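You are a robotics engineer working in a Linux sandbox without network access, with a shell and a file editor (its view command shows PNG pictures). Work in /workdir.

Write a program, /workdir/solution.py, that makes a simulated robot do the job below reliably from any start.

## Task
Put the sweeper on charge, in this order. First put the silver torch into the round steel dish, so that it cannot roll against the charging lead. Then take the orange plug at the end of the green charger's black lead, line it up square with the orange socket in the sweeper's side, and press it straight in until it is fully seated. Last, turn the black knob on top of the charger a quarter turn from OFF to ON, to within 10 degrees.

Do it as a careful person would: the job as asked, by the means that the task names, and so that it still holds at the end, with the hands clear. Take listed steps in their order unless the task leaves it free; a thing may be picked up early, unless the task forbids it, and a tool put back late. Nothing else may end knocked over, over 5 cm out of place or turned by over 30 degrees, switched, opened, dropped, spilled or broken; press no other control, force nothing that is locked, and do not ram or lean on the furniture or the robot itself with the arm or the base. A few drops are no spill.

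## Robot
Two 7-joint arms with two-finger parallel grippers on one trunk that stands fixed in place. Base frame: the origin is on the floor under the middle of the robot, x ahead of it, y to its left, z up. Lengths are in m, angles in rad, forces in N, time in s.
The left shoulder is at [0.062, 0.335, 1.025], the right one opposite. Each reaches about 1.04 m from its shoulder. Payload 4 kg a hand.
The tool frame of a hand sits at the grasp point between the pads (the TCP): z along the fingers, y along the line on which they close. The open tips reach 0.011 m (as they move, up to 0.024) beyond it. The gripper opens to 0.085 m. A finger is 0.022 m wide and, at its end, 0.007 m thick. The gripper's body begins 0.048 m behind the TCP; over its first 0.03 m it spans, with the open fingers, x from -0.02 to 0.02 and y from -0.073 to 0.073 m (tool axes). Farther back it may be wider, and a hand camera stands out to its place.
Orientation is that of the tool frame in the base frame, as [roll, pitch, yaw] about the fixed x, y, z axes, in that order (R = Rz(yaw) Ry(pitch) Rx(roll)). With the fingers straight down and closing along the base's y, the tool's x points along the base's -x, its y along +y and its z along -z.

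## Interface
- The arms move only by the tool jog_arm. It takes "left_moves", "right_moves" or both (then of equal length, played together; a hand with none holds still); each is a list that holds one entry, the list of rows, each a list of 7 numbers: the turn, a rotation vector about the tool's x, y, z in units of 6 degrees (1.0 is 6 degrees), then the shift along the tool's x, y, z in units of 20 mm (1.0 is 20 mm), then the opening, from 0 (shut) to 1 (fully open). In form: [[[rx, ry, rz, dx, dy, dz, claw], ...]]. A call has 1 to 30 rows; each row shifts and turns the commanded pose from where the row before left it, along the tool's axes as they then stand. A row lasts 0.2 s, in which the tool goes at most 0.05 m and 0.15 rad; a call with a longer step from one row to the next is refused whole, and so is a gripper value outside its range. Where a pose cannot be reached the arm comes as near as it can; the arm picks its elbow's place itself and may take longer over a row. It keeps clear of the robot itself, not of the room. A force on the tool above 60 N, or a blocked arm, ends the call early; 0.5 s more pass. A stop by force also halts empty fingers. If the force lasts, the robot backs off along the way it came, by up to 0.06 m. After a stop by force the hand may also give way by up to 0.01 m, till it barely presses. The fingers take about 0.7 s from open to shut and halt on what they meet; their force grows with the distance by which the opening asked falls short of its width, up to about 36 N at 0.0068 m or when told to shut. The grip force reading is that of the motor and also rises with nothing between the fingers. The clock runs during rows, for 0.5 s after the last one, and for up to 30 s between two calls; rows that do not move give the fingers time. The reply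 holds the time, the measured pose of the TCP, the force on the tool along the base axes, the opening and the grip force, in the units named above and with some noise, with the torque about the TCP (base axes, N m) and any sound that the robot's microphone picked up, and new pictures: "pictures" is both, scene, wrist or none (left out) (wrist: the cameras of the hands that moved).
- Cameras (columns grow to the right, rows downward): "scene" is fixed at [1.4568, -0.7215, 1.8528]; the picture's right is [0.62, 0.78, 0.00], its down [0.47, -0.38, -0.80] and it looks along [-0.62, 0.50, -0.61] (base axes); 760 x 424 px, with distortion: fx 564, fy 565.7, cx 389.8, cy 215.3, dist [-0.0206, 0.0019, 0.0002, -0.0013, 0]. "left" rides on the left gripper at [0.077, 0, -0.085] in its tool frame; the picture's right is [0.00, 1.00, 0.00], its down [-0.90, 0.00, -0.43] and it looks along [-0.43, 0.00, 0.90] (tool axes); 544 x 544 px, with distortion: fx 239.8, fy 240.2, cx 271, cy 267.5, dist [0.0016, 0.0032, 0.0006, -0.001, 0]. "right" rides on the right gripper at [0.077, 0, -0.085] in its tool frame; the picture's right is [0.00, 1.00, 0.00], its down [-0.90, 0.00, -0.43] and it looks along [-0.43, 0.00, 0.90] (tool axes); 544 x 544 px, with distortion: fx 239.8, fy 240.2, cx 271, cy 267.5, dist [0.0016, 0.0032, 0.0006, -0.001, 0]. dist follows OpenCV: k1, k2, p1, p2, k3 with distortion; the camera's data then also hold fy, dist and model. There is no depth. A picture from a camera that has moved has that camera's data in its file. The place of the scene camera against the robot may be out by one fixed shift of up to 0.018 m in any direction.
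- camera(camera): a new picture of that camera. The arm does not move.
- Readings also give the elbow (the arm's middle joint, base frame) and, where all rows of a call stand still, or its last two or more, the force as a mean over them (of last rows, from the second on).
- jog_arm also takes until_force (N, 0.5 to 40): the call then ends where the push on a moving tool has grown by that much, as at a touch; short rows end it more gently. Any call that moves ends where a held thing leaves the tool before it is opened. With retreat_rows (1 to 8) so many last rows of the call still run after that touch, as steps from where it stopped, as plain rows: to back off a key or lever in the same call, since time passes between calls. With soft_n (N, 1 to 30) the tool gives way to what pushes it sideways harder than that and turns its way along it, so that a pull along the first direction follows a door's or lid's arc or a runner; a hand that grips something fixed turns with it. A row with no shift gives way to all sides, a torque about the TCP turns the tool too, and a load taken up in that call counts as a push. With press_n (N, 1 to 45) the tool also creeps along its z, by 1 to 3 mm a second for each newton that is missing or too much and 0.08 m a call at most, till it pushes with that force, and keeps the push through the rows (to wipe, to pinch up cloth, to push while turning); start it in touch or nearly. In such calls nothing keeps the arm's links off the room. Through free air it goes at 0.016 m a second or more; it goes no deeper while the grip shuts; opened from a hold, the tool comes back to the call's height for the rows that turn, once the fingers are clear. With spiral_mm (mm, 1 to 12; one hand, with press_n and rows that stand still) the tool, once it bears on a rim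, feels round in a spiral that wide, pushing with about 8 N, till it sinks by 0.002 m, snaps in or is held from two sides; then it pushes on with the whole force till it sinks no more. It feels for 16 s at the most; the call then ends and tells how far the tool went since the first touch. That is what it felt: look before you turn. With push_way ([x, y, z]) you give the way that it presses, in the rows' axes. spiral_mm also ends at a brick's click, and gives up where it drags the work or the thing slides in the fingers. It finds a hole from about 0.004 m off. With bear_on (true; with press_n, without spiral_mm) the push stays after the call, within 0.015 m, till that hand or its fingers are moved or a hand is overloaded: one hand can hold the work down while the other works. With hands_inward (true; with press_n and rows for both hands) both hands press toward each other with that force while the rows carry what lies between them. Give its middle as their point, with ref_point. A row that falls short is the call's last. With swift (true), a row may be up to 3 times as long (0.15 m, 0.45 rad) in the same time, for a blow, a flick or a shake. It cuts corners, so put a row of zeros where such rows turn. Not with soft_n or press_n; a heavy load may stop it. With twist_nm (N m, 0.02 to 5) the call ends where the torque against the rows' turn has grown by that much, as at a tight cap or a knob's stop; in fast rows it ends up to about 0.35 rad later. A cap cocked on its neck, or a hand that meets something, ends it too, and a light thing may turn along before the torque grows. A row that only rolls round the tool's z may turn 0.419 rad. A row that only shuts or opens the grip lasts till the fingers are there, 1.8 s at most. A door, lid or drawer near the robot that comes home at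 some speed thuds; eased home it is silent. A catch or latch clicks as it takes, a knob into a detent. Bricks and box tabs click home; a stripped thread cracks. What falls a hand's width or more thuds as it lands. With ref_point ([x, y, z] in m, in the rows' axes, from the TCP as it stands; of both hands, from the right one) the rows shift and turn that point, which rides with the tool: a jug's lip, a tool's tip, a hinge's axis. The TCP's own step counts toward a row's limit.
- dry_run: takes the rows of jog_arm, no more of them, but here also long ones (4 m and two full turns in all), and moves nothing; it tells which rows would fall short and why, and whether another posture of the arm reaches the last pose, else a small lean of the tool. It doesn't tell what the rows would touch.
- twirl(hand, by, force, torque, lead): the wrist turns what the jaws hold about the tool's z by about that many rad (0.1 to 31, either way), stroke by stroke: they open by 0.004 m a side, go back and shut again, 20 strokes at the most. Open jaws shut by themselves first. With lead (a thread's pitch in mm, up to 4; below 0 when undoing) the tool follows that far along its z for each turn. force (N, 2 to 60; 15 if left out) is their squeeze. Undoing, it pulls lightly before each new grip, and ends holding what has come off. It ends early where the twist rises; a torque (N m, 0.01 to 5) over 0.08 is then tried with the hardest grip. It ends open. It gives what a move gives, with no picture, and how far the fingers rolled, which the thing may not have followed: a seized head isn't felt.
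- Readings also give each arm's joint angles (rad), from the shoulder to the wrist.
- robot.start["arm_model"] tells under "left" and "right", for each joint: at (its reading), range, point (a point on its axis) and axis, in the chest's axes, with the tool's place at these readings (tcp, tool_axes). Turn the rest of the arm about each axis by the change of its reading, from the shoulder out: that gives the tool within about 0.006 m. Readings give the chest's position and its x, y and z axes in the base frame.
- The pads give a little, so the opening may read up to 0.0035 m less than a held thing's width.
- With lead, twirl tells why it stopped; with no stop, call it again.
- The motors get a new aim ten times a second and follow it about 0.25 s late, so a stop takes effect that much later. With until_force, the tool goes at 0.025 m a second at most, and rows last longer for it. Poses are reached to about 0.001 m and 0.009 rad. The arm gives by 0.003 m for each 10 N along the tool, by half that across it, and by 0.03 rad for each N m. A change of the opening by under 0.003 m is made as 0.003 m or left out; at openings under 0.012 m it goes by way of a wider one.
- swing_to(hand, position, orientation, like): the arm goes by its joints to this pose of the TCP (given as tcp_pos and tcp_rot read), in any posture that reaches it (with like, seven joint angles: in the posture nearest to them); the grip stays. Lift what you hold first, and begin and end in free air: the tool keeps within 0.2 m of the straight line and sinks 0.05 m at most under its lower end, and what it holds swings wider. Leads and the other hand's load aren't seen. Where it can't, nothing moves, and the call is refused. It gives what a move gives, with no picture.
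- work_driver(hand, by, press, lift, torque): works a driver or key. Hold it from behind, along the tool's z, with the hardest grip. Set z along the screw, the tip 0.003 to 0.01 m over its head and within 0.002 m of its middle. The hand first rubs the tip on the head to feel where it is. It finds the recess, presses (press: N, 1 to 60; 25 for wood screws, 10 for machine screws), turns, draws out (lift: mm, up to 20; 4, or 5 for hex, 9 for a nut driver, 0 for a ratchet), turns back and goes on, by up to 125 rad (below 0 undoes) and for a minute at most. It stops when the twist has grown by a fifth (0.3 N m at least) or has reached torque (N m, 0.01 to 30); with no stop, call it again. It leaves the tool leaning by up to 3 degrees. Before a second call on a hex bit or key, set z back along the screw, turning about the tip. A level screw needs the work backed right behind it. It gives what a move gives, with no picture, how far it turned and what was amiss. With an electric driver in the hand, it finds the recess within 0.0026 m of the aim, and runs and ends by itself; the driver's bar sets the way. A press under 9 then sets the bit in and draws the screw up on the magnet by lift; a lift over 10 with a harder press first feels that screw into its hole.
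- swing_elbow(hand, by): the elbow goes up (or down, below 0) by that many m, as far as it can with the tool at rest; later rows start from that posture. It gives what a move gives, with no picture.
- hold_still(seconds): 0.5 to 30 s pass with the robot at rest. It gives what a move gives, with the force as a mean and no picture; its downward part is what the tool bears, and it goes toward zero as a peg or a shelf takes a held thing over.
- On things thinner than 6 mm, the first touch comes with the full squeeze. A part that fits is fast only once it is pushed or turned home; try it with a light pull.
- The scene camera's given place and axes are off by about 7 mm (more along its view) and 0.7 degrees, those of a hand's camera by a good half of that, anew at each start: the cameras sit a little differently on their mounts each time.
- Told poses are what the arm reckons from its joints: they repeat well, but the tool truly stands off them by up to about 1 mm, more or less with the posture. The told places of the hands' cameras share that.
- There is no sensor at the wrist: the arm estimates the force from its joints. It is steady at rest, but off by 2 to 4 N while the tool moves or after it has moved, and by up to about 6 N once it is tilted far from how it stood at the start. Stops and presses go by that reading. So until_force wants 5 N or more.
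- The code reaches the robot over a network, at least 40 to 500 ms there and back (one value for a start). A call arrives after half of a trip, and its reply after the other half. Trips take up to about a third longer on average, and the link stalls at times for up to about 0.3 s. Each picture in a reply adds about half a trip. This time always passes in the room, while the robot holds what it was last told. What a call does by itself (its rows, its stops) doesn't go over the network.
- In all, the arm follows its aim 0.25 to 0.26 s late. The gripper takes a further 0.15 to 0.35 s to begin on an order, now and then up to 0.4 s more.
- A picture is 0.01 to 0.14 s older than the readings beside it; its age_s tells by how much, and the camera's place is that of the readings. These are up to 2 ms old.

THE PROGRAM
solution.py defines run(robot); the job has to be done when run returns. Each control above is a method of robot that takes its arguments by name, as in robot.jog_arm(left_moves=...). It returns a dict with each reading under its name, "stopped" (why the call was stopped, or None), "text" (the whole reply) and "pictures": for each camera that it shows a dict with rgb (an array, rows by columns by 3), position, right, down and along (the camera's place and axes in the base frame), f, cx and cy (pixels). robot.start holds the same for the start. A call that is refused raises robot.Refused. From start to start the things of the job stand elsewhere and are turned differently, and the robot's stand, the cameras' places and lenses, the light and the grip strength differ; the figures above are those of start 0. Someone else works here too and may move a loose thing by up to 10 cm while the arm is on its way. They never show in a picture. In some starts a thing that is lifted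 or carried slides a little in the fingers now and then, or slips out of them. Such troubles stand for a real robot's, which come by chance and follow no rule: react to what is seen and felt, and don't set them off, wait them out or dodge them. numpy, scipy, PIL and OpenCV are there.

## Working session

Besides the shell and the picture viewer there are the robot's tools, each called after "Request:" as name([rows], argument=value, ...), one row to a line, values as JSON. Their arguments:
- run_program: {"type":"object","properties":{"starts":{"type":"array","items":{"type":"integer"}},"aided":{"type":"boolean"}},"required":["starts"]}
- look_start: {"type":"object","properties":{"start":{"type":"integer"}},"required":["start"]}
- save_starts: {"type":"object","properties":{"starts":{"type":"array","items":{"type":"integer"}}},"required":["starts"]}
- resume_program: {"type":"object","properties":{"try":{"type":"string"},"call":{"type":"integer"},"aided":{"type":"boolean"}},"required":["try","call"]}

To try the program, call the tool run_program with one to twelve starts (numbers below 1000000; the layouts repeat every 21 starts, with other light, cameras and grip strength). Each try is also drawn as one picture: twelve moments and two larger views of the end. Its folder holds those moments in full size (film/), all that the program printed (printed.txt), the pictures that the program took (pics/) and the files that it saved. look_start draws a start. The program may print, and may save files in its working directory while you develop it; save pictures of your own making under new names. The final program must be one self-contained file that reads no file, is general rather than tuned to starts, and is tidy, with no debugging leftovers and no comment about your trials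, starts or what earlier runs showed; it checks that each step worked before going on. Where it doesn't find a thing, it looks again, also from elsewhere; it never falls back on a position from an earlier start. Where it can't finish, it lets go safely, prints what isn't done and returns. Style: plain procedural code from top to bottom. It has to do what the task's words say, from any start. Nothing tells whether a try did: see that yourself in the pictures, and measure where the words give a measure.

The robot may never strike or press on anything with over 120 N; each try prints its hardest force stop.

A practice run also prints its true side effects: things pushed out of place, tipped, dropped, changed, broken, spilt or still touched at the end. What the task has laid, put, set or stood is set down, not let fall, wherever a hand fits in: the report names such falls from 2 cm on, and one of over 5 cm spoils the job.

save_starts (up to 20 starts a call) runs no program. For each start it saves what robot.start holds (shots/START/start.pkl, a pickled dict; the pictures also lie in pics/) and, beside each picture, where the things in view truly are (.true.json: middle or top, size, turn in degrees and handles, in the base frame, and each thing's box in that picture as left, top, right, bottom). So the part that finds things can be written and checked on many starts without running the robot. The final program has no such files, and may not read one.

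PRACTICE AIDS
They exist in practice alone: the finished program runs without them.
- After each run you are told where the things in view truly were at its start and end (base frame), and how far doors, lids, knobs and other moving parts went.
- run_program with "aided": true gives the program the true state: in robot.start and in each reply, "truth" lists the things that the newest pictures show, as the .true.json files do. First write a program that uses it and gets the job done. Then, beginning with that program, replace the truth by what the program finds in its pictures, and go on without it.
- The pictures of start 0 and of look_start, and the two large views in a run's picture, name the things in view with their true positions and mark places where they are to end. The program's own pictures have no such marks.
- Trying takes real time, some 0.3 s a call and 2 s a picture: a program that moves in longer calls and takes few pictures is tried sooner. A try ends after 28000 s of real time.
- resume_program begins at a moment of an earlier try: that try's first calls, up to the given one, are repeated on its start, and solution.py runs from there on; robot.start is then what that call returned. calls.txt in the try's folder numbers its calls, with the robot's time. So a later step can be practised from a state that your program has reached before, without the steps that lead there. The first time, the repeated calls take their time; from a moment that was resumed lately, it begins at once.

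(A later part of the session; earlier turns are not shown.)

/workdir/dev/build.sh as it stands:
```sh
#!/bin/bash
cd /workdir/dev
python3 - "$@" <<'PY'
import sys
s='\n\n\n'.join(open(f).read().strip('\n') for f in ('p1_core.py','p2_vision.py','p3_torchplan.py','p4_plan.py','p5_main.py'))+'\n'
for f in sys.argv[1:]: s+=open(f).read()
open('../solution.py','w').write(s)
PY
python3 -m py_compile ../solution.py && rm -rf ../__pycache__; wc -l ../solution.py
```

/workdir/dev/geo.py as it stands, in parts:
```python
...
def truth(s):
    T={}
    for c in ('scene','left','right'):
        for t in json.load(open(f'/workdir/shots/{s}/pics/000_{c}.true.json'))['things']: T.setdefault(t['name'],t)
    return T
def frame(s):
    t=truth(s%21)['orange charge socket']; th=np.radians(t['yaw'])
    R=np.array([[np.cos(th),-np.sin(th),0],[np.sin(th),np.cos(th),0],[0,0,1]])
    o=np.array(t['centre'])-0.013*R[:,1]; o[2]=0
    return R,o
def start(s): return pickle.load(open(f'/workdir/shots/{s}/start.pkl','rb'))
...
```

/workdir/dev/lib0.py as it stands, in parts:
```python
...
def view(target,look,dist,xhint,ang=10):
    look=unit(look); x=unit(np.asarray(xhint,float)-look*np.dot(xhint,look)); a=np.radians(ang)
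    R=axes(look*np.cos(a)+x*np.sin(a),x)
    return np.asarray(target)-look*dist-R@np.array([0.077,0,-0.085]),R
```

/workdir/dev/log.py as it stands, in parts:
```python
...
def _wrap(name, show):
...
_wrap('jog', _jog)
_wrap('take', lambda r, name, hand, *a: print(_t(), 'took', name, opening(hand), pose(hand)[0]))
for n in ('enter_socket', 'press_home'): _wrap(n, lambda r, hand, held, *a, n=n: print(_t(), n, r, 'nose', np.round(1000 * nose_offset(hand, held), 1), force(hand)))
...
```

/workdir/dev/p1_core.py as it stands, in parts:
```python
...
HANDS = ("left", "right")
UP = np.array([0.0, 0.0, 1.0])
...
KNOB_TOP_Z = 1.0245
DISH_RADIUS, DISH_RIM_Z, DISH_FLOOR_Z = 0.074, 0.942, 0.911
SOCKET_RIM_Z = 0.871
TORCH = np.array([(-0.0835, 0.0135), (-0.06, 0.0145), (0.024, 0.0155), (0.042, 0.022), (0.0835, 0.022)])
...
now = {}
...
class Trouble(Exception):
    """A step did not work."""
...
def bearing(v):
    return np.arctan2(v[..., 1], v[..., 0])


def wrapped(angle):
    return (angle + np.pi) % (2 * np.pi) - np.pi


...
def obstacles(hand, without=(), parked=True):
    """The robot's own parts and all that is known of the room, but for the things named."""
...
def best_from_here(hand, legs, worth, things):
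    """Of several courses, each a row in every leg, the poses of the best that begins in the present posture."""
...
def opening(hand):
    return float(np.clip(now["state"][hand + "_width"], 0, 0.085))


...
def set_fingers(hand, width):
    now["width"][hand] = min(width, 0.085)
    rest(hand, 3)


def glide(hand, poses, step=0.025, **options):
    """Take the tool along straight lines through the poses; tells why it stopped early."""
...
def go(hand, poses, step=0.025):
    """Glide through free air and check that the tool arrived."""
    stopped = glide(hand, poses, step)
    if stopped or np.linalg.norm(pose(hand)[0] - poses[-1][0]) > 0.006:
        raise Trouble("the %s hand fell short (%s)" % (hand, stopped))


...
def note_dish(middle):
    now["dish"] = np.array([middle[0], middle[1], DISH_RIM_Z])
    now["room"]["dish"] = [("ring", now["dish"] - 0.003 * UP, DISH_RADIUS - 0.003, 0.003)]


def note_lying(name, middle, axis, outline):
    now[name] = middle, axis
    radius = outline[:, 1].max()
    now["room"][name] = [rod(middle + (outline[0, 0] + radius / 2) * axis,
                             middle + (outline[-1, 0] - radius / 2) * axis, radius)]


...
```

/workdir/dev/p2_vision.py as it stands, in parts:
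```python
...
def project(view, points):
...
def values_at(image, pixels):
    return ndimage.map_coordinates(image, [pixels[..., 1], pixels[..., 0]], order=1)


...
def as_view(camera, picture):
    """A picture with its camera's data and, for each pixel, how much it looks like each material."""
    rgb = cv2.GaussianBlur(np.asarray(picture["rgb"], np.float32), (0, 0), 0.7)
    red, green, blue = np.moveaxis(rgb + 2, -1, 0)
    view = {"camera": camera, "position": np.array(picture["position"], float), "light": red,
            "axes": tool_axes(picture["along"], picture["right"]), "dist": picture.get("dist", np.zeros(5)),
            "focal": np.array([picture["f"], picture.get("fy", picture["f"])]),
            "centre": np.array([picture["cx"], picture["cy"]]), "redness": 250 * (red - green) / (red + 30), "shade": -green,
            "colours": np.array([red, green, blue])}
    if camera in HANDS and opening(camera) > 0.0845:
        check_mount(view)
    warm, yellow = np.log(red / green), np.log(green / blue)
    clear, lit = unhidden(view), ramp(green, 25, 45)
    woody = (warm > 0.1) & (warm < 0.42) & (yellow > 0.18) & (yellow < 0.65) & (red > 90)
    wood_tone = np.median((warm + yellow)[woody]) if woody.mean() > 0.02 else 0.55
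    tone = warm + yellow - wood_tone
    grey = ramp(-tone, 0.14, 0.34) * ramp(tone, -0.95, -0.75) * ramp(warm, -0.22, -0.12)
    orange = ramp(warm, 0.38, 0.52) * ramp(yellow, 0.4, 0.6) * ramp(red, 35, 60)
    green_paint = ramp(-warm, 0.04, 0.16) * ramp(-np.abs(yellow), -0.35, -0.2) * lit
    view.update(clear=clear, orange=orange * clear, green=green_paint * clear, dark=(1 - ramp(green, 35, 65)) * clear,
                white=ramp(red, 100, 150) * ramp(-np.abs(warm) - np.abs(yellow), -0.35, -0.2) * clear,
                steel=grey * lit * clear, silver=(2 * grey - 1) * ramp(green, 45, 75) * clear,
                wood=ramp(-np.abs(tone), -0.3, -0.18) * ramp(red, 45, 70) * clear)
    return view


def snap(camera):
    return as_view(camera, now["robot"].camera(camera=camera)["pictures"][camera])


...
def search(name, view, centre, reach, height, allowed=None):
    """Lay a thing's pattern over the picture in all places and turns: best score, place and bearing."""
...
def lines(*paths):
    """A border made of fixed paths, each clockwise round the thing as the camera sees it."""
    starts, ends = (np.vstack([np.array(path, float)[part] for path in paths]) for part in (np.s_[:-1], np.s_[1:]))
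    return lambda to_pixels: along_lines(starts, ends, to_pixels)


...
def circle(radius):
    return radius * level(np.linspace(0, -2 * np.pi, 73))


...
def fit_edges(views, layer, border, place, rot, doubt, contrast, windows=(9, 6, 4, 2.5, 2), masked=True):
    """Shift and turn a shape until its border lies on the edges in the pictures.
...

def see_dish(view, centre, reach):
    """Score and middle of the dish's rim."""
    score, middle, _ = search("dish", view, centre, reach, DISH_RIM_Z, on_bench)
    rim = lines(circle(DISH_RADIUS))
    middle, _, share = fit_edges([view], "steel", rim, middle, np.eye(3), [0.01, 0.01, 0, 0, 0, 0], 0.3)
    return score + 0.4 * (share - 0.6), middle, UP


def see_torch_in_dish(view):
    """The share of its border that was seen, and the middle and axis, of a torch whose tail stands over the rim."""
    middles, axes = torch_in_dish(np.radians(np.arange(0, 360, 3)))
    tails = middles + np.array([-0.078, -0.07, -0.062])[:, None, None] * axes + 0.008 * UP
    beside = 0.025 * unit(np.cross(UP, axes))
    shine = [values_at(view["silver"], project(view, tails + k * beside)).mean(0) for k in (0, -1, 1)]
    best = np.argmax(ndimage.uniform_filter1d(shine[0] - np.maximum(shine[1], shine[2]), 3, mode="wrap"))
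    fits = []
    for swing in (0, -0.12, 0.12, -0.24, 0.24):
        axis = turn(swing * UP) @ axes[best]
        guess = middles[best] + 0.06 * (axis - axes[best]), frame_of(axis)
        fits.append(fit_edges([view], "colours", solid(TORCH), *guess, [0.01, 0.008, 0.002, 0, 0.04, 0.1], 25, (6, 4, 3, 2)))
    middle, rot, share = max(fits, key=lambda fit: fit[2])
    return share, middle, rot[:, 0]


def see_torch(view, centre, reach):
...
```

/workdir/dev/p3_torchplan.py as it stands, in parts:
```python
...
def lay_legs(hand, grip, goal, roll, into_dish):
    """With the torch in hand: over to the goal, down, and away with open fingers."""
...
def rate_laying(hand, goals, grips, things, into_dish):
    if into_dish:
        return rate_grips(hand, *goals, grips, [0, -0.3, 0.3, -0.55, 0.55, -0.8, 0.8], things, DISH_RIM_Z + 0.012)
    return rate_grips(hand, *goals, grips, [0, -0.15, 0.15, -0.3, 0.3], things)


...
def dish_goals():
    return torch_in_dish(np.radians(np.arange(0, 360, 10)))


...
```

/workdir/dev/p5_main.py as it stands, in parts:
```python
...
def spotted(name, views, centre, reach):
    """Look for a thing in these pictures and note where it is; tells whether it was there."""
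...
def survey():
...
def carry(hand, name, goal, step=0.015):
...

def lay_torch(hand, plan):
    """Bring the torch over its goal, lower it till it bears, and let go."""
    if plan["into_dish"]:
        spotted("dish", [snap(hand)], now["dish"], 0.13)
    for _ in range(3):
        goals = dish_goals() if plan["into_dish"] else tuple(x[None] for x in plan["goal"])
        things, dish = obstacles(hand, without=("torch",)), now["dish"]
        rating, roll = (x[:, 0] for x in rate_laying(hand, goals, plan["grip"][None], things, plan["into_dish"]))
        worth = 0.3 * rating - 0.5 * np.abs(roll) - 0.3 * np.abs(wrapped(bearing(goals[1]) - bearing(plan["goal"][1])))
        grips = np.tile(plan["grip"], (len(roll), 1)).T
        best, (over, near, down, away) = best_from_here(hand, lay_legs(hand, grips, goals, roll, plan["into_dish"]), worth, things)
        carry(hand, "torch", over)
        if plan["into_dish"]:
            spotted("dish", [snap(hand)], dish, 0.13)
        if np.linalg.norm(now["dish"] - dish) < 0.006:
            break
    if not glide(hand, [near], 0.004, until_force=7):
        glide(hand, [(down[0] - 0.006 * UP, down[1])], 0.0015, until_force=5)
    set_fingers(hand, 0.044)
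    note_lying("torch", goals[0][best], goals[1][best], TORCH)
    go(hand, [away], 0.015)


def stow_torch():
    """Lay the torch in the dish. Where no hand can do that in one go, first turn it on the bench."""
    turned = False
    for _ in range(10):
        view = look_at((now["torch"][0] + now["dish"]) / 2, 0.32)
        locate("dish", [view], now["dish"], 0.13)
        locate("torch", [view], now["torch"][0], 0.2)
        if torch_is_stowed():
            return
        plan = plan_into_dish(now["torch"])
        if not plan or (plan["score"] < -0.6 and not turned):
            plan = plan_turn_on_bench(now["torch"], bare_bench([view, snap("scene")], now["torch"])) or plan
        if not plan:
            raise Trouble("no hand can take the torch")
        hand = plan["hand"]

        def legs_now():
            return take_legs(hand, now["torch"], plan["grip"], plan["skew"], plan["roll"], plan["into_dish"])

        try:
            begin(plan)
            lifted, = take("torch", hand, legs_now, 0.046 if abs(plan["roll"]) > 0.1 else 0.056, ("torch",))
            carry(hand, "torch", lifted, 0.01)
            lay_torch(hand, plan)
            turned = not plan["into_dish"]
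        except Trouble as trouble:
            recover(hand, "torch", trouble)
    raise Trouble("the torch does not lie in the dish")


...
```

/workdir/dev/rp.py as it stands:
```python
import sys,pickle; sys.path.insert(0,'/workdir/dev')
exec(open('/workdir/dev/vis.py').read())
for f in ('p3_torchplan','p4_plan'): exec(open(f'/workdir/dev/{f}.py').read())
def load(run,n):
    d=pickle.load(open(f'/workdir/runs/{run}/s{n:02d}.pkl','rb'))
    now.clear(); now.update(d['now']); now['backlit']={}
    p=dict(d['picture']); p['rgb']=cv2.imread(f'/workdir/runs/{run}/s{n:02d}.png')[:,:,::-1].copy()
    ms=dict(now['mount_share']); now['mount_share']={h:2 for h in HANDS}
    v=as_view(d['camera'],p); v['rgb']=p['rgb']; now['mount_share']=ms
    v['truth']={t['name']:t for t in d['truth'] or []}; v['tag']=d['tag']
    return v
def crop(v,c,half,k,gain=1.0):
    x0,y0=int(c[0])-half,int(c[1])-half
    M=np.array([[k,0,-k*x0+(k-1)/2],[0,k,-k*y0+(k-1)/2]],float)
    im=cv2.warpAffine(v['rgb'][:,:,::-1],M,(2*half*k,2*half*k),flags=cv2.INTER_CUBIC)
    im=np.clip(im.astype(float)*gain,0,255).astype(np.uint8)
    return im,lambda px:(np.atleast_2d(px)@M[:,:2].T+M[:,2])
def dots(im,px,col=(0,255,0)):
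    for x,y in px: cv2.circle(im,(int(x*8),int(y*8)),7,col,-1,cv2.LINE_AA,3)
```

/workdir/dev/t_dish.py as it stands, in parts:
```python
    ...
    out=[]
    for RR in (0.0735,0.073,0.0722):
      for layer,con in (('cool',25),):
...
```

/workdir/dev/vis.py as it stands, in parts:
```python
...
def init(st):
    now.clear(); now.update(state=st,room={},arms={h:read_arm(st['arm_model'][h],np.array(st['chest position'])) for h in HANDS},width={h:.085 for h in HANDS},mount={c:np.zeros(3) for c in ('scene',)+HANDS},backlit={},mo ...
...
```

```bash
cd /workdir/dev; sed -i "s/for RR in (0.0735,0.073,0.0722):/for RR in (0.0745,0.075,0.0757):/" t_dish.py; python3 t_dish.py
```

```text
011_start0 5 | cool 0.60 [-1.4  0.9] wrong max 0.11 0.02 n17 | cool 0.65 [-0.6  0.9] wrong max 0.11 0.02 n17 | cool 0.44 [0.4 0.5] wrong max 0.10 0.02 n17
011_start1 5 | cool 0.48 [-0.5  0.2] wrong max 0.14 0.02 n17 | cool 0.39 [-3.4  1.4] wrong max 0.15 0.03 n18 | cool 0.38 [-4.9  1.7] wrong max 0.14 0.03 n18
011_start2 5 | cool 0.73 [-0.1 -1.2] wrong max 0.07 0.00 n17 | cool 0.73 [-0.6 -1.6] wrong max 0.08 0.00 n17 | cool 0.49 [-1.5 -1.8] wrong max 0.07 0.00 n17
011_start6 5 | cool 0.63 [-0.7  1.5] wrong max 0.21 0.01 n20 | cool 0.58 [-1.2  1.1] wrong max 0.21 0.00 n21 | cool 0.57 [-1.9  0.5] wrong max 0.22 0.00 n19
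013_start2 5 | cool 0.76 [-0.2 -1.2] wrong max 0.19 0.02 n20 | cool 0.76 [-0.7 -1.5] wrong max 0.17 0.03 n20 | cool 0.52 [-1.6 -1.8] wrong max 0.22 0.03 n21
013_start3 11 | cool 0.40 [2.2 0.3] wrong max 0.12 0.04 n18 | cool 0.43 [2.3 0.9] wrong max 0.13 0.06 n19 | cool 0.70 [2.1 1.6] wrong max 0.12 0.05 n19
013_start4 14 | cool 0.68 [-2.3  1.2] wrong max 0.13 0.04 n16 | cool 0.67 [-1.8  1.3] wrong max 0.13 0.04 n17 | cool 0.37 [-1.6  0.4] wrong max 0.12 0.04 n17
013_start5 9 | cool 0.53 [-1.3  1.5] wrong max 0.09 0.03 n18 | cool 0.64 [-1.4  1. ] wrong max 0.09 0.03 n18 | cool 0.47 [-2.9  1.1] wrong max 0.09 0.04 n18
013_start6 5 | cool 0.65 [-0.7  1.5] wrong max 0.21 0.00 n21 | cool 0.67 [-1.2  0.9] wrong max 0.18 0.00 n20 | cool 0.68 [-1.8  0.2] wrong max 0.22 0.00 n21
013_start7 9 | cool 0.30 [-0.7 -1.7] wrong max 0.08 0.00 n16 | cool 0.49 [ 0.1 -1.4] wrong max 0.07 0.02 n16 | cool 0.73 [ 0.9 -0.9] wrong max 0.08 0.03 n17
```

```bash
cd /workdir/dev; python3 - <<'E'
s=open('p1_core.py').read()
s=s.replace("DISH_FLOOR_Z = 0.074, 0.942","DISH_FLOOR_Z = 0.075, 0.942")
s=s.replace("DISH_RADIUS - 0.003, 0.003)]","DISH_RADIUS - 0.0035, 0.003)]")
open('p1_core.py','w').write(s)
s=open('p2_vision.py').read()
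s=s.replace('''"centre": np.array([picture["cx"], picture["cy"]]), "redness": 250 * (red - green) / (red + 30), "shade": -green,
            "colours": np.array([red, green, blue])}''','''"centre": np.array([picture["cx"], picture["cy"]]), "colours": np.array([red, green, blue]), "shade": -green,
            "redness": 250 * (red - green) / (red + 30), "coolness": 250 * (blue - red) / (red + 30)}''')
a=s.index('def see_dish(view'); b=s.index('def see_torch_in_dish')
s=s[:a]+'''def see_rim(view, guess):
    """The middle of the dish's rim, and the share of it that was seen."""
    middle, _, share = fit_edges([view], "coolness", lines(circle(DISH_RADIUS)), guess, np.eye(3),
                                 [0.007, 0.007, 0, 0, 0, 0], 25, (9, 6, 4, 3))
    return middle, share


def see_dish(view, centre, reach):
    """Score and middle of the dish's rim."""
    score, middle, _ = search("dish", view, centre, reach, DISH_RIM_Z, on_bench)
    middle, share = see_rim(view, middle)
    return score + 0.4 * (share - 0.6), middle, UP


'''+s[b:]
open('p2_vision.py','w').write(s)
s=open('p5_main.py').read()
a=s.index('def lay_torch(hand, plan):'); b=s.index('def stow_torch')
s=s[:a]+'''def dish_has_stayed(view):
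    """Look for the dish's rim under the held torch, and note where it is now."""
    before = now["dish"]
    middle, share = see_rim(view, before)
    if share > 0.27:
        note_dish(middle)
    elif not spotted("dish", [view], before, 0.13):
        if values_at(view["clear"], project(view, before + circle(DISH_RADIUS))).mean() > 0.25:
            raise Trouble("the dish is not where it was")
    return np.linalg.norm(now["dish"] - before) < 0.005


def lay_torch(hand, plan):
    """Bring the torch over its goal, lower it till it bears, and let go."""
    for _ in range(3):
        goals = dish_goals() if plan["into_dish"] else tuple(x[None] for x in plan["goal"])
        things = obstacles(hand, without=("torch",))
        rating, roll = (x[:, 0] for x in rate_laying(hand, goals, plan["grip"][None], things, plan["into_dish"]))
        worth = 0.3 * rating - 0.5 * np.abs(roll) - 0.3 * np.abs(wrapped(bearing(goals[1]) - bearing(plan["goal"][1])))
        legs = lay_legs(hand, np.tile(plan["grip"], (len(roll), 1)).T, goals, roll, plan["into_dish"])
        best, (over, near, down, away) = best_from_here(hand, legs, worth, things)
        carry(hand, "torch", over)
        if not plan["into_dish"] or dish_has_stayed(snap(hand)):
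            break
    if not glide(hand, [near], 0.004, until_force=7):
        glide(hand, [(down[0] - 0.006 * UP, down[1])], 0.0015, until_force=5)
    set_fingers(hand, 0.044)
    note_lying("torch", goals[0][best], goals[1][best], TORCH)
    go(hand, [away], 0.015)


'''+s[b:]
open('p5_main.py','w').write(s)
s=open('log.py').read()
s=s.replace("_wrap('take',","_wrap('see_rim', lambda r, v, g: print('       rim', r, 'clear %.2f' % values_at(v['clear'], project(v, g + circle(DISH_RADIUS))).mean()) if opening(v['camera'] if v['camera'] in HANDS else 'left') < 0.05 else 0)\n_wrap('take',")
open('log.py','w').write(s)
E
cat vis.py; cat t_survey.py
```

```text
import sys,time; sys.path.insert(0,'/workdir/dev')
import geo
for f in ('p1_core','p2_vision'): exec(open(f'/workdir/dev/{f}.py').read())
np.set_printoptions(precision=4,suppress=True,linewidth=200)
def init(st):
    now.clear(); now.update(state=st,room={},arms={h:read_arm(st['arm_model'][h],np.array(st['chest position'])) for h in HANDS},width={h:.085 for h in HANDS},mount={c:np.zeros(3) for c in ('scene',)+HANDS},backlit={},mount_share={}); now["home"]={h:joints(h) for h in HANDS}
def draw(im,px,col=(0,255,0),k=1):
    for x,y in px: cv2.circle(im,(int((x+.5)*k*8-4),int((y+.5)*k*8-4)),8,col,-1,cv2.LINE_AA,3)
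exec(open("/workdir/dev/rp.py").read())
def one(s):
    st=geo.start(s); init(st); T=geo.truth(s); W,o=geo.frame(s); ang=bearing(W[:,0]); out=[]
    t0=time.time(); V={c:as_view(c,st['pictures'][c]) for c in ('scene',)+HANDS}
    tr={'charger':(np.array(T['charger switch']['pivot']),ang,1.0),'plug':(np.array(T['orange charge plug']['centre']),np.radians(T['orange charge plug']['yaw']+90),.918),'socket':(o,0,.855),'dish':(np.array(T['steel parts dish']['centre']),0,.942),'torch':(np.array(T['torch']['centre']),np.radians(T['torch']['yaw']),.925)}
    k=tr['charger'][0]
    for n,(p,a,z) in tr.items():
        line=f'{s:2d} {n:8s}'
        for c,v in V.items():
            if n=='charger': r=search(n,v,np.array([.6,0,0]),.6,z)
            elif n=='socket': r=search(n,v,k+W@[-.36,.5,0],.22,z)
            else: r=search(n,v,k+W@[.15,.42,0],.4,z,lambda P:((P-k)@W)[...,0]>-.14)
            e=np.linalg.norm((r[1]-p)[:2])*1000; da=np.degrees(wrapped(r[2]-a)) if n not in('dish','socket') else 0
            line+=f' | {c[0]} {r[0]:5.2f} {e:4.0f}mm {da:5.0f} {"BAD" if e>40 or abs(da)>15 else "   "}'
        out.append(line)
    return out,time.time()-t0
from multiprocessing import Pool
cv2.setNumThreads(1)
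with Pool() as p: R=p.map(one,range(40))
for i in range(5):
    for r,t in R: print(r[i])
print([round(t,1) for r,t in R])
```

```bash
cd /workdir/dev; cat > t_survey2.py <<'E'
exec(open("/workdir/dev/rp.py").read()); exec(open("/workdir/dev/p5_main.py").read())
def other_views(c): return []
SC={}
for n in 'charger socket dish torch plug'.split():
    def mk(n,f):
        def g(v,*a):
            r=f(v,*a); SC.setdefault(n,[]).append(r); return r
        return g
    globals()['see_'+n]=mk(n,globals()['see_'+n])
def one(s):
    SC.clear(); st=geo.start(s); init(st); T=geo.truth(s); W,o=geo.frame(s)
    try: survey(); msg=''
    except Trouble as e: msg=str(e)
    tr={'charger':T['charger switch']['pivot'],'plug':T['orange charge plug']['centre'],'socket':o,'dish':T['steel parts dish']['centre'],'torch':T['torch']['centre']}
    got={'charger':now.get('knob'),'socket':now.get('socket'),'dish':now.get('dish'),'torch':now.get('torch',[None])[0],'plug':now.get('plug',[None])[0]}
    line='%2d'%s
    for n in SC:
        e=lambda p: np.linalg.norm((p-np.array(tr[n]))[:2])*1000
        good=[r[0] for r in SC[n] if e(r[1])<40]; bad=[r[0] for r in SC[n] if e(r[1])>=40]
        line+=' | %s %3.0f ok %.2f bad %5.2f'%(n[:4],-1 if got[n] is None else e(got[n]),max(good,default=0),max(bad,default=0))
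    if 'torch' in now: line+=' yaw %.0f'%np.degrees(wrapped(bearing(now['torch'][1])-np.radians(T['torch']['yaw'])))
    return line+' '+msg
from multiprocessing import Pool
cv2.setNumThreads(1)
with Pool(2) as p: print('\n'.join(p.map(one,range(40))))
E
time python3 t_survey2.py; ./build.sh log.py
```

```text
 0 | char   3 ok 0.89 bad  0.00 | sock   8 ok 0.85 bad  0.00 | dish  10 ok 1.05 bad  0.00 | torc   4 ok 0.96 bad  0.49 | plug   2 ok 0.82 bad  0.00 yaw -1 
 1 | char   2 ok 0.94 bad  0.00 | sock  12 ok 0.97 bad  0.00 | dish   9 ok 1.11 bad -0.06 | torc  21 ok 0.99 bad  0.33 | plug   4 ok 0.93 bad -0.09 yaw 1 
 2 | char   2 ok 0.82 bad  0.29 | sock   3 ok 0.96 bad -0.30 | dish  15 ok 1.04 bad -0.04 | torc  11 ok 0.94 bad  0.08 | plug   3 ok 0.93 bad -0.30 yaw 1 
 3 | char   2 ok 0.94 bad  0.00 | sock  12 ok 0.90 bad  0.00 | dish   4 ok 1.12 bad  0.00 | torc   6 ok 0.93 bad  0.53 | plug   5 ok 0.90 bad -0.10 yaw 0 
 4 | char   0 ok 0.91 bad  0.00 | sock  11 ok 0.91 bad  0.00 | dish  20 ok 1.12 bad -0.00 | torc   2 ok 0.84 bad  0.58 | plug   9 ok 0.96 bad -0.10 yaw 0 
 5 | char   3 ok 0.94 bad  0.00 | sock   6 ok 0.92 bad  0.00 | dish   5 ok 1.03 bad -0.03 | torc   6 ok 0.86 bad  0.56 | plug   4 ok 0.84 bad -0.10 yaw 1 
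 6 | char  24 ok 0.92 bad  0.29 | sock   5 ok 0.95 bad -0.30 | dish  20 ok 1.06 bad -0.05 | torc 203 ok 0.93 bad  1.02 | plug   2 ok 0.87 bad -0.30 yaw -173 
 7 | char   4 ok 0.93 bad  0.00 | sock  12 ok 0.91 bad  0.00 | dish  22 ok 1.12 bad  0.01 | torc   6 ok 0.86 bad  0.55 | plug   7 ok 0.96 bad -0.10 yaw 1 
 8 | char   1 ok 0.93 bad  0.00 | sock   9 ok 0.87 bad  0.00 | dish   6 ok 1.08 bad  0.02 | torc   5 ok 0.93 bad  0.00 | plug   3 ok 0.93 bad -0.10 yaw 1 
 9 | char   6 ok 0.98 bad  0.00 | sock   4 ok 0.87 bad  0.00 | dish   5 ok 1.10 bad  0.00 | torc   4 ok 0.90 bad  0.44 | plug   9 ok 0.82 bad -0.10 yaw 0 
10 | char   3 ok 0.90 bad  0.22 | sock   6 ok 0.95 bad -0.30 | dish  27 ok 1.04 bad -0.24 | torc   4 ok 0.97 bad  0.25 | plug   2 ok 0.95 bad -0.30 yaw 0 
11 | char   2 ok 0.95 bad  0.00 | sock   1 ok 0.92 bad -0.30 | dish   3 ok 1.13 bad -0.12 | torc   5 ok 0.85 bad  0.59 | plug   5 ok 0.92 bad -0.10 yaw 1 
12 | char  10 ok 0.91 bad  0.00 | sock   6 ok 0.90 bad -0.30 | dish   6 ok 1.06 bad  0.01 | torc   5 ok 0.75 bad  0.59 | plug   6 ok 0.93 bad  0.00 yaw 1 
13 | char   4 ok 0.92 bad  0.00 | sock   3 ok 0.90 bad  0.00 | dish  11 ok 1.10 bad  0.15 | torc  20 ok 0.79 bad  0.57 | plug   7 ok 0.92 bad -0.10 yaw -1 
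14 | char   8 ok 0.94 bad  0.00 | sock   5 ok 0.94 bad  0.00 | dish  12 ok 1.07 bad -0.01 | torc   7 ok 0.88 bad  0.52 | plug  11 ok 0.82 bad -0.10 yaw 1 
15 | char   0 ok 0.93 bad  0.00 | sock   5 ok 0.84 bad -0.30 | dish  15 ok 1.12 bad -0.12 | torc  13 ok 0.94 bad  0.58 | plug   4 ok 0.93 bad -0.10 yaw -0 
16 | char   2 ok 0.95 bad  0.00 | sock   8 ok 0.94 bad  0.00 | dish   3 ok 1.12 bad  0.00 | torc   6 ok 0.93 bad  0.56 | plug   6 ok 0.92 bad -0.10 yaw 0 
17 | char   4 ok 0.95 bad  0.00 | sock   7 ok 0.89 bad  0.00 | dish  16 ok 1.11 bad  0.24 | torc   7 ok 0.89 bad  0.57 | plug   4 ok 0.95 bad -0.10 yaw -0 
18 | char  15 ok 0.90 bad  0.64 | sock   6 ok 0.97 bad -0.30 | dish  10 ok 1.11 bad  0.01 | torc   5 ok 0.87 bad  0.10 | plug   2 ok 0.90 bad -0.30 yaw 1 
19 | char  13 ok 0.95 bad  0.00 | sock   8 ok 0.91 bad -0.30 | dish   6 ok 1.01 bad -0.00 | torc   6 ok 0.96 bad  0.56 | plug  10 ok 0.88 bad -0.10 yaw 1 
20 | char   6 ok 0.93 bad  0.00 | sock  12 ok 0.87 bad  0.00 | dish  21 ok 1.14 bad -0.13 | torc  14 ok 0.93 bad  0.53 | plug   7 ok 0.83 bad -0.10 yaw 0 
21 | char   5 ok 0.93 bad  0.00 | sock   6 ok 0.92 bad  0.00 | dish   9 ok 1.12 bad  0.00 | torc  12 ok 0.96 bad  0.56 | plug   5 ok 0.95 bad  0.00 yaw 1 
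22 | char   5 ok 0.93 bad  0.00 | sock   8 ok 0.93 bad  0.00 | dish  15 ok 1.14 bad -0.01 | torc   6 ok 0.97 bad  0.76 | plug   5 ok 0.93 bad -0.10 yaw -0 
23 | char   2 ok 0.93 bad  0.24 | sock   2 ok 0.93 bad -0.30 | dish   9 ok 1.12 bad  0.02 | torc   6 ok 0.94 bad  0.12 | plug   2 ok 0.91 bad -0.30 yaw 1 
24 | char   1 ok 0.93 bad  0.00 | sock   6 ok 0.89 bad  0.00 | dish   3 ok 1.12 bad  0.00 | torc   5 ok 0.97 bad  0.42 | plug   3 ok 0.84 bad -0.10 yaw 0 
25 | char   3 ok 0.93 bad  0.00 | sock   3 ok 0.90 bad  0.00 | dish  10 ok 1.08 bad  0.00 | torc   5 ok 0.90 bad  0.00 | plug   2 ok 0.92 bad -0.10 yaw 0 
26 | char   1 ok 0.97 bad  0.00 | sock   8 ok 0.89 bad  0.00 | dish  11 ok 1.14 bad  0.00 | torc   7 ok 0.92 bad  0.43 | plug   4 ok 0.95 bad -0.10 yaw 1 
27 | char   3 ok 0.95 bad  0.29 | sock   3 ok 0.96 bad -0.30 | dish  24 ok 1.06 bad -0.24 | torc  25 ok 0.93 bad  0.00 | plug   3 ok 0.85 bad -0.30 yaw 2 
28 | char   8 ok 0.92 bad  0.00 | sock   9 ok 0.92 bad  0.00 | dish  18 ok 1.13 bad  0.03 | torc   3 ok 0.94 bad  0.52 | plug  18 ok 0.94 bad -0.10 yaw 1 
29 | char   2 ok 0.92 bad  0.00 | sock  13 ok 0.82 bad  0.00 | dish   8 ok 1.00 bad  0.01 | torc  28 ok 0.89 bad  0.48 | plug   3 ok 0.80 bad -0.10 yaw 0 
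30 | char  11 ok 0.95 bad  0.00 | sock   7 ok 0.90 bad  0.00 | dish  13 ok 1.11 bad  0.00 | torc   8 ok 0.91 bad  0.45 | plug  11 ok 0.91 bad -0.10 yaw 0 
31 | char   2 ok 0.94 bad  0.25 | sock   4 ok 0.91 bad -0.30 | dish   4 ok 0.91 bad -0.06 | torc   9 ok 0.94 bad  0.20 | plug   2 ok 0.96 bad -0.30 yaw -0 
32 | char   6 ok 0.94 bad  0.00 | sock   9 ok 0.92 bad  0.00 | dish   3 ok 1.13 bad  0.00 | torc   3 ok 0.92 bad  0.55 | plug  29 ok 0.97 bad -0.10 yaw 2 
33 | char   2 ok 0.96 bad  0.00 | sock   3 ok 0.90 bad -0.30 | dish   1 ok 1.12 bad -0.11 | torc  18 ok 0.95 bad  0.49 | plug   4 ok 0.91 bad -0.10 yaw 1 
34 | char   1 ok 0.91 bad  0.00 | sock   7 ok 0.88 bad  0.00 | dish  15 ok 1.03 bad -0.05 | torc  16 ok 0.88 bad  0.51 | plug   2 ok 0.87 bad -0.10 yaw 0 
35 | char   6 ok 0.92 bad  0.00 | sock   7 ok 0.90 bad  0.00 | dish   8 ok 1.08 bad  0.00 | torc   7 ok 0.82 bad  0.58 | plug   4 ok 0.94 bad -0.10 yaw 0 
36 | char   0 ok 0.96 bad  0.00 | sock   5 ok 0.88 bad -0.30 | dish  12 ok 1.02 bad -0.12 | torc  16 ok 0.91 bad  0.58 | plug  12 ok 0.99 bad -0.10 yaw 1 
37 | char   2 ok 0.94 bad  0.00 | sock   6 ok 0.92 bad  0.00 | dish   5 ok 1.14 bad  0.00 | torc   5 ok 0.91 bad  0.56 | plug   0 ok 0.93 bad  0.00 yaw 1 
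38 | char   4 ok 0.95 bad  0.00 | sock   7 ok 0.92 bad  0.00 | dish   8 ok 1.11 bad  0.00 | torc   3 ok 0.96 bad  0.52 | plug   4 ok 0.87 bad -0.10 yaw 1 
39 | char   6 ok 0.92 bad  0.22 | sock   4 ok 0.95 bad -0.30 | dish   8 ok 1.09 bad -0.00 | torc   7 ok 0.88 bad  0.22 | plug   4 ok 0.90 bad -0.30 yaw 1 
1616 ../solution.py
real	1m45.772s
user	3m26.647s
sys	0m2.458s
```

```bash
cd /workdir/dev; python3 - <<'E'
s=open('p2_vision.py').read()
s=s.replace('''    middle, rot, share = max(fits, key=lambda fit: fit[2])
    return share, middle, rot[:, 0]
''','''    middle, rot, share = max(fits, key=lambda fit: fit[2])
    in_view = values_at(view["clear"], project(view, middle + np.linspace(-0.08, 0.08, 17)[:, None] * rot[:, 0])).mean()
    return share * in_view, middle, rot[:, 0]
''')
open('p2_vision.py','w').write(s)
E
sed -i 's/range(40)/(6,22)/' t_survey2.py; python3 t_survey2.py; sed -i 's/(6,22)/range(40)/' t_survey2.py; ./build.sh log.py
cat > sum.sh <<'E'
#!/bin/bash
for d in /workdir/runs/$1_*; do echo "== $d"; grep -E "enter_socket|plan|TROUBLE|Trying|Not done|Looking|stays|Traceback|Error|left the tool|rim |DONE stow|seated" $d/printed.txt | sed -E "s/'q': \[[^]]*\], //; s/stopped in row/row/" | cut -c1-190; done
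E
chmod +x sum.sh
```

```text
 6 | char  24 ok 0.92 bad  0.29 | sock   5 ok 0.95 bad -0.30 | dish  20 ok 1.06 bad -0.05 | torc   9 ok 0.95 bad  0.06 | plug   2 ok 0.87 bad -0.30 yaw 0 
22 | char   5 ok 0.93 bad  0.00 | sock   8 ok 0.93 bad  0.00 | dish  15 ok 1.14 bad -0.01 | torc   6 ok 0.97 bad  0.00 | plug   5 ok 0.93 bad -0.10 yaw -0 
1617 ../solution.py
```

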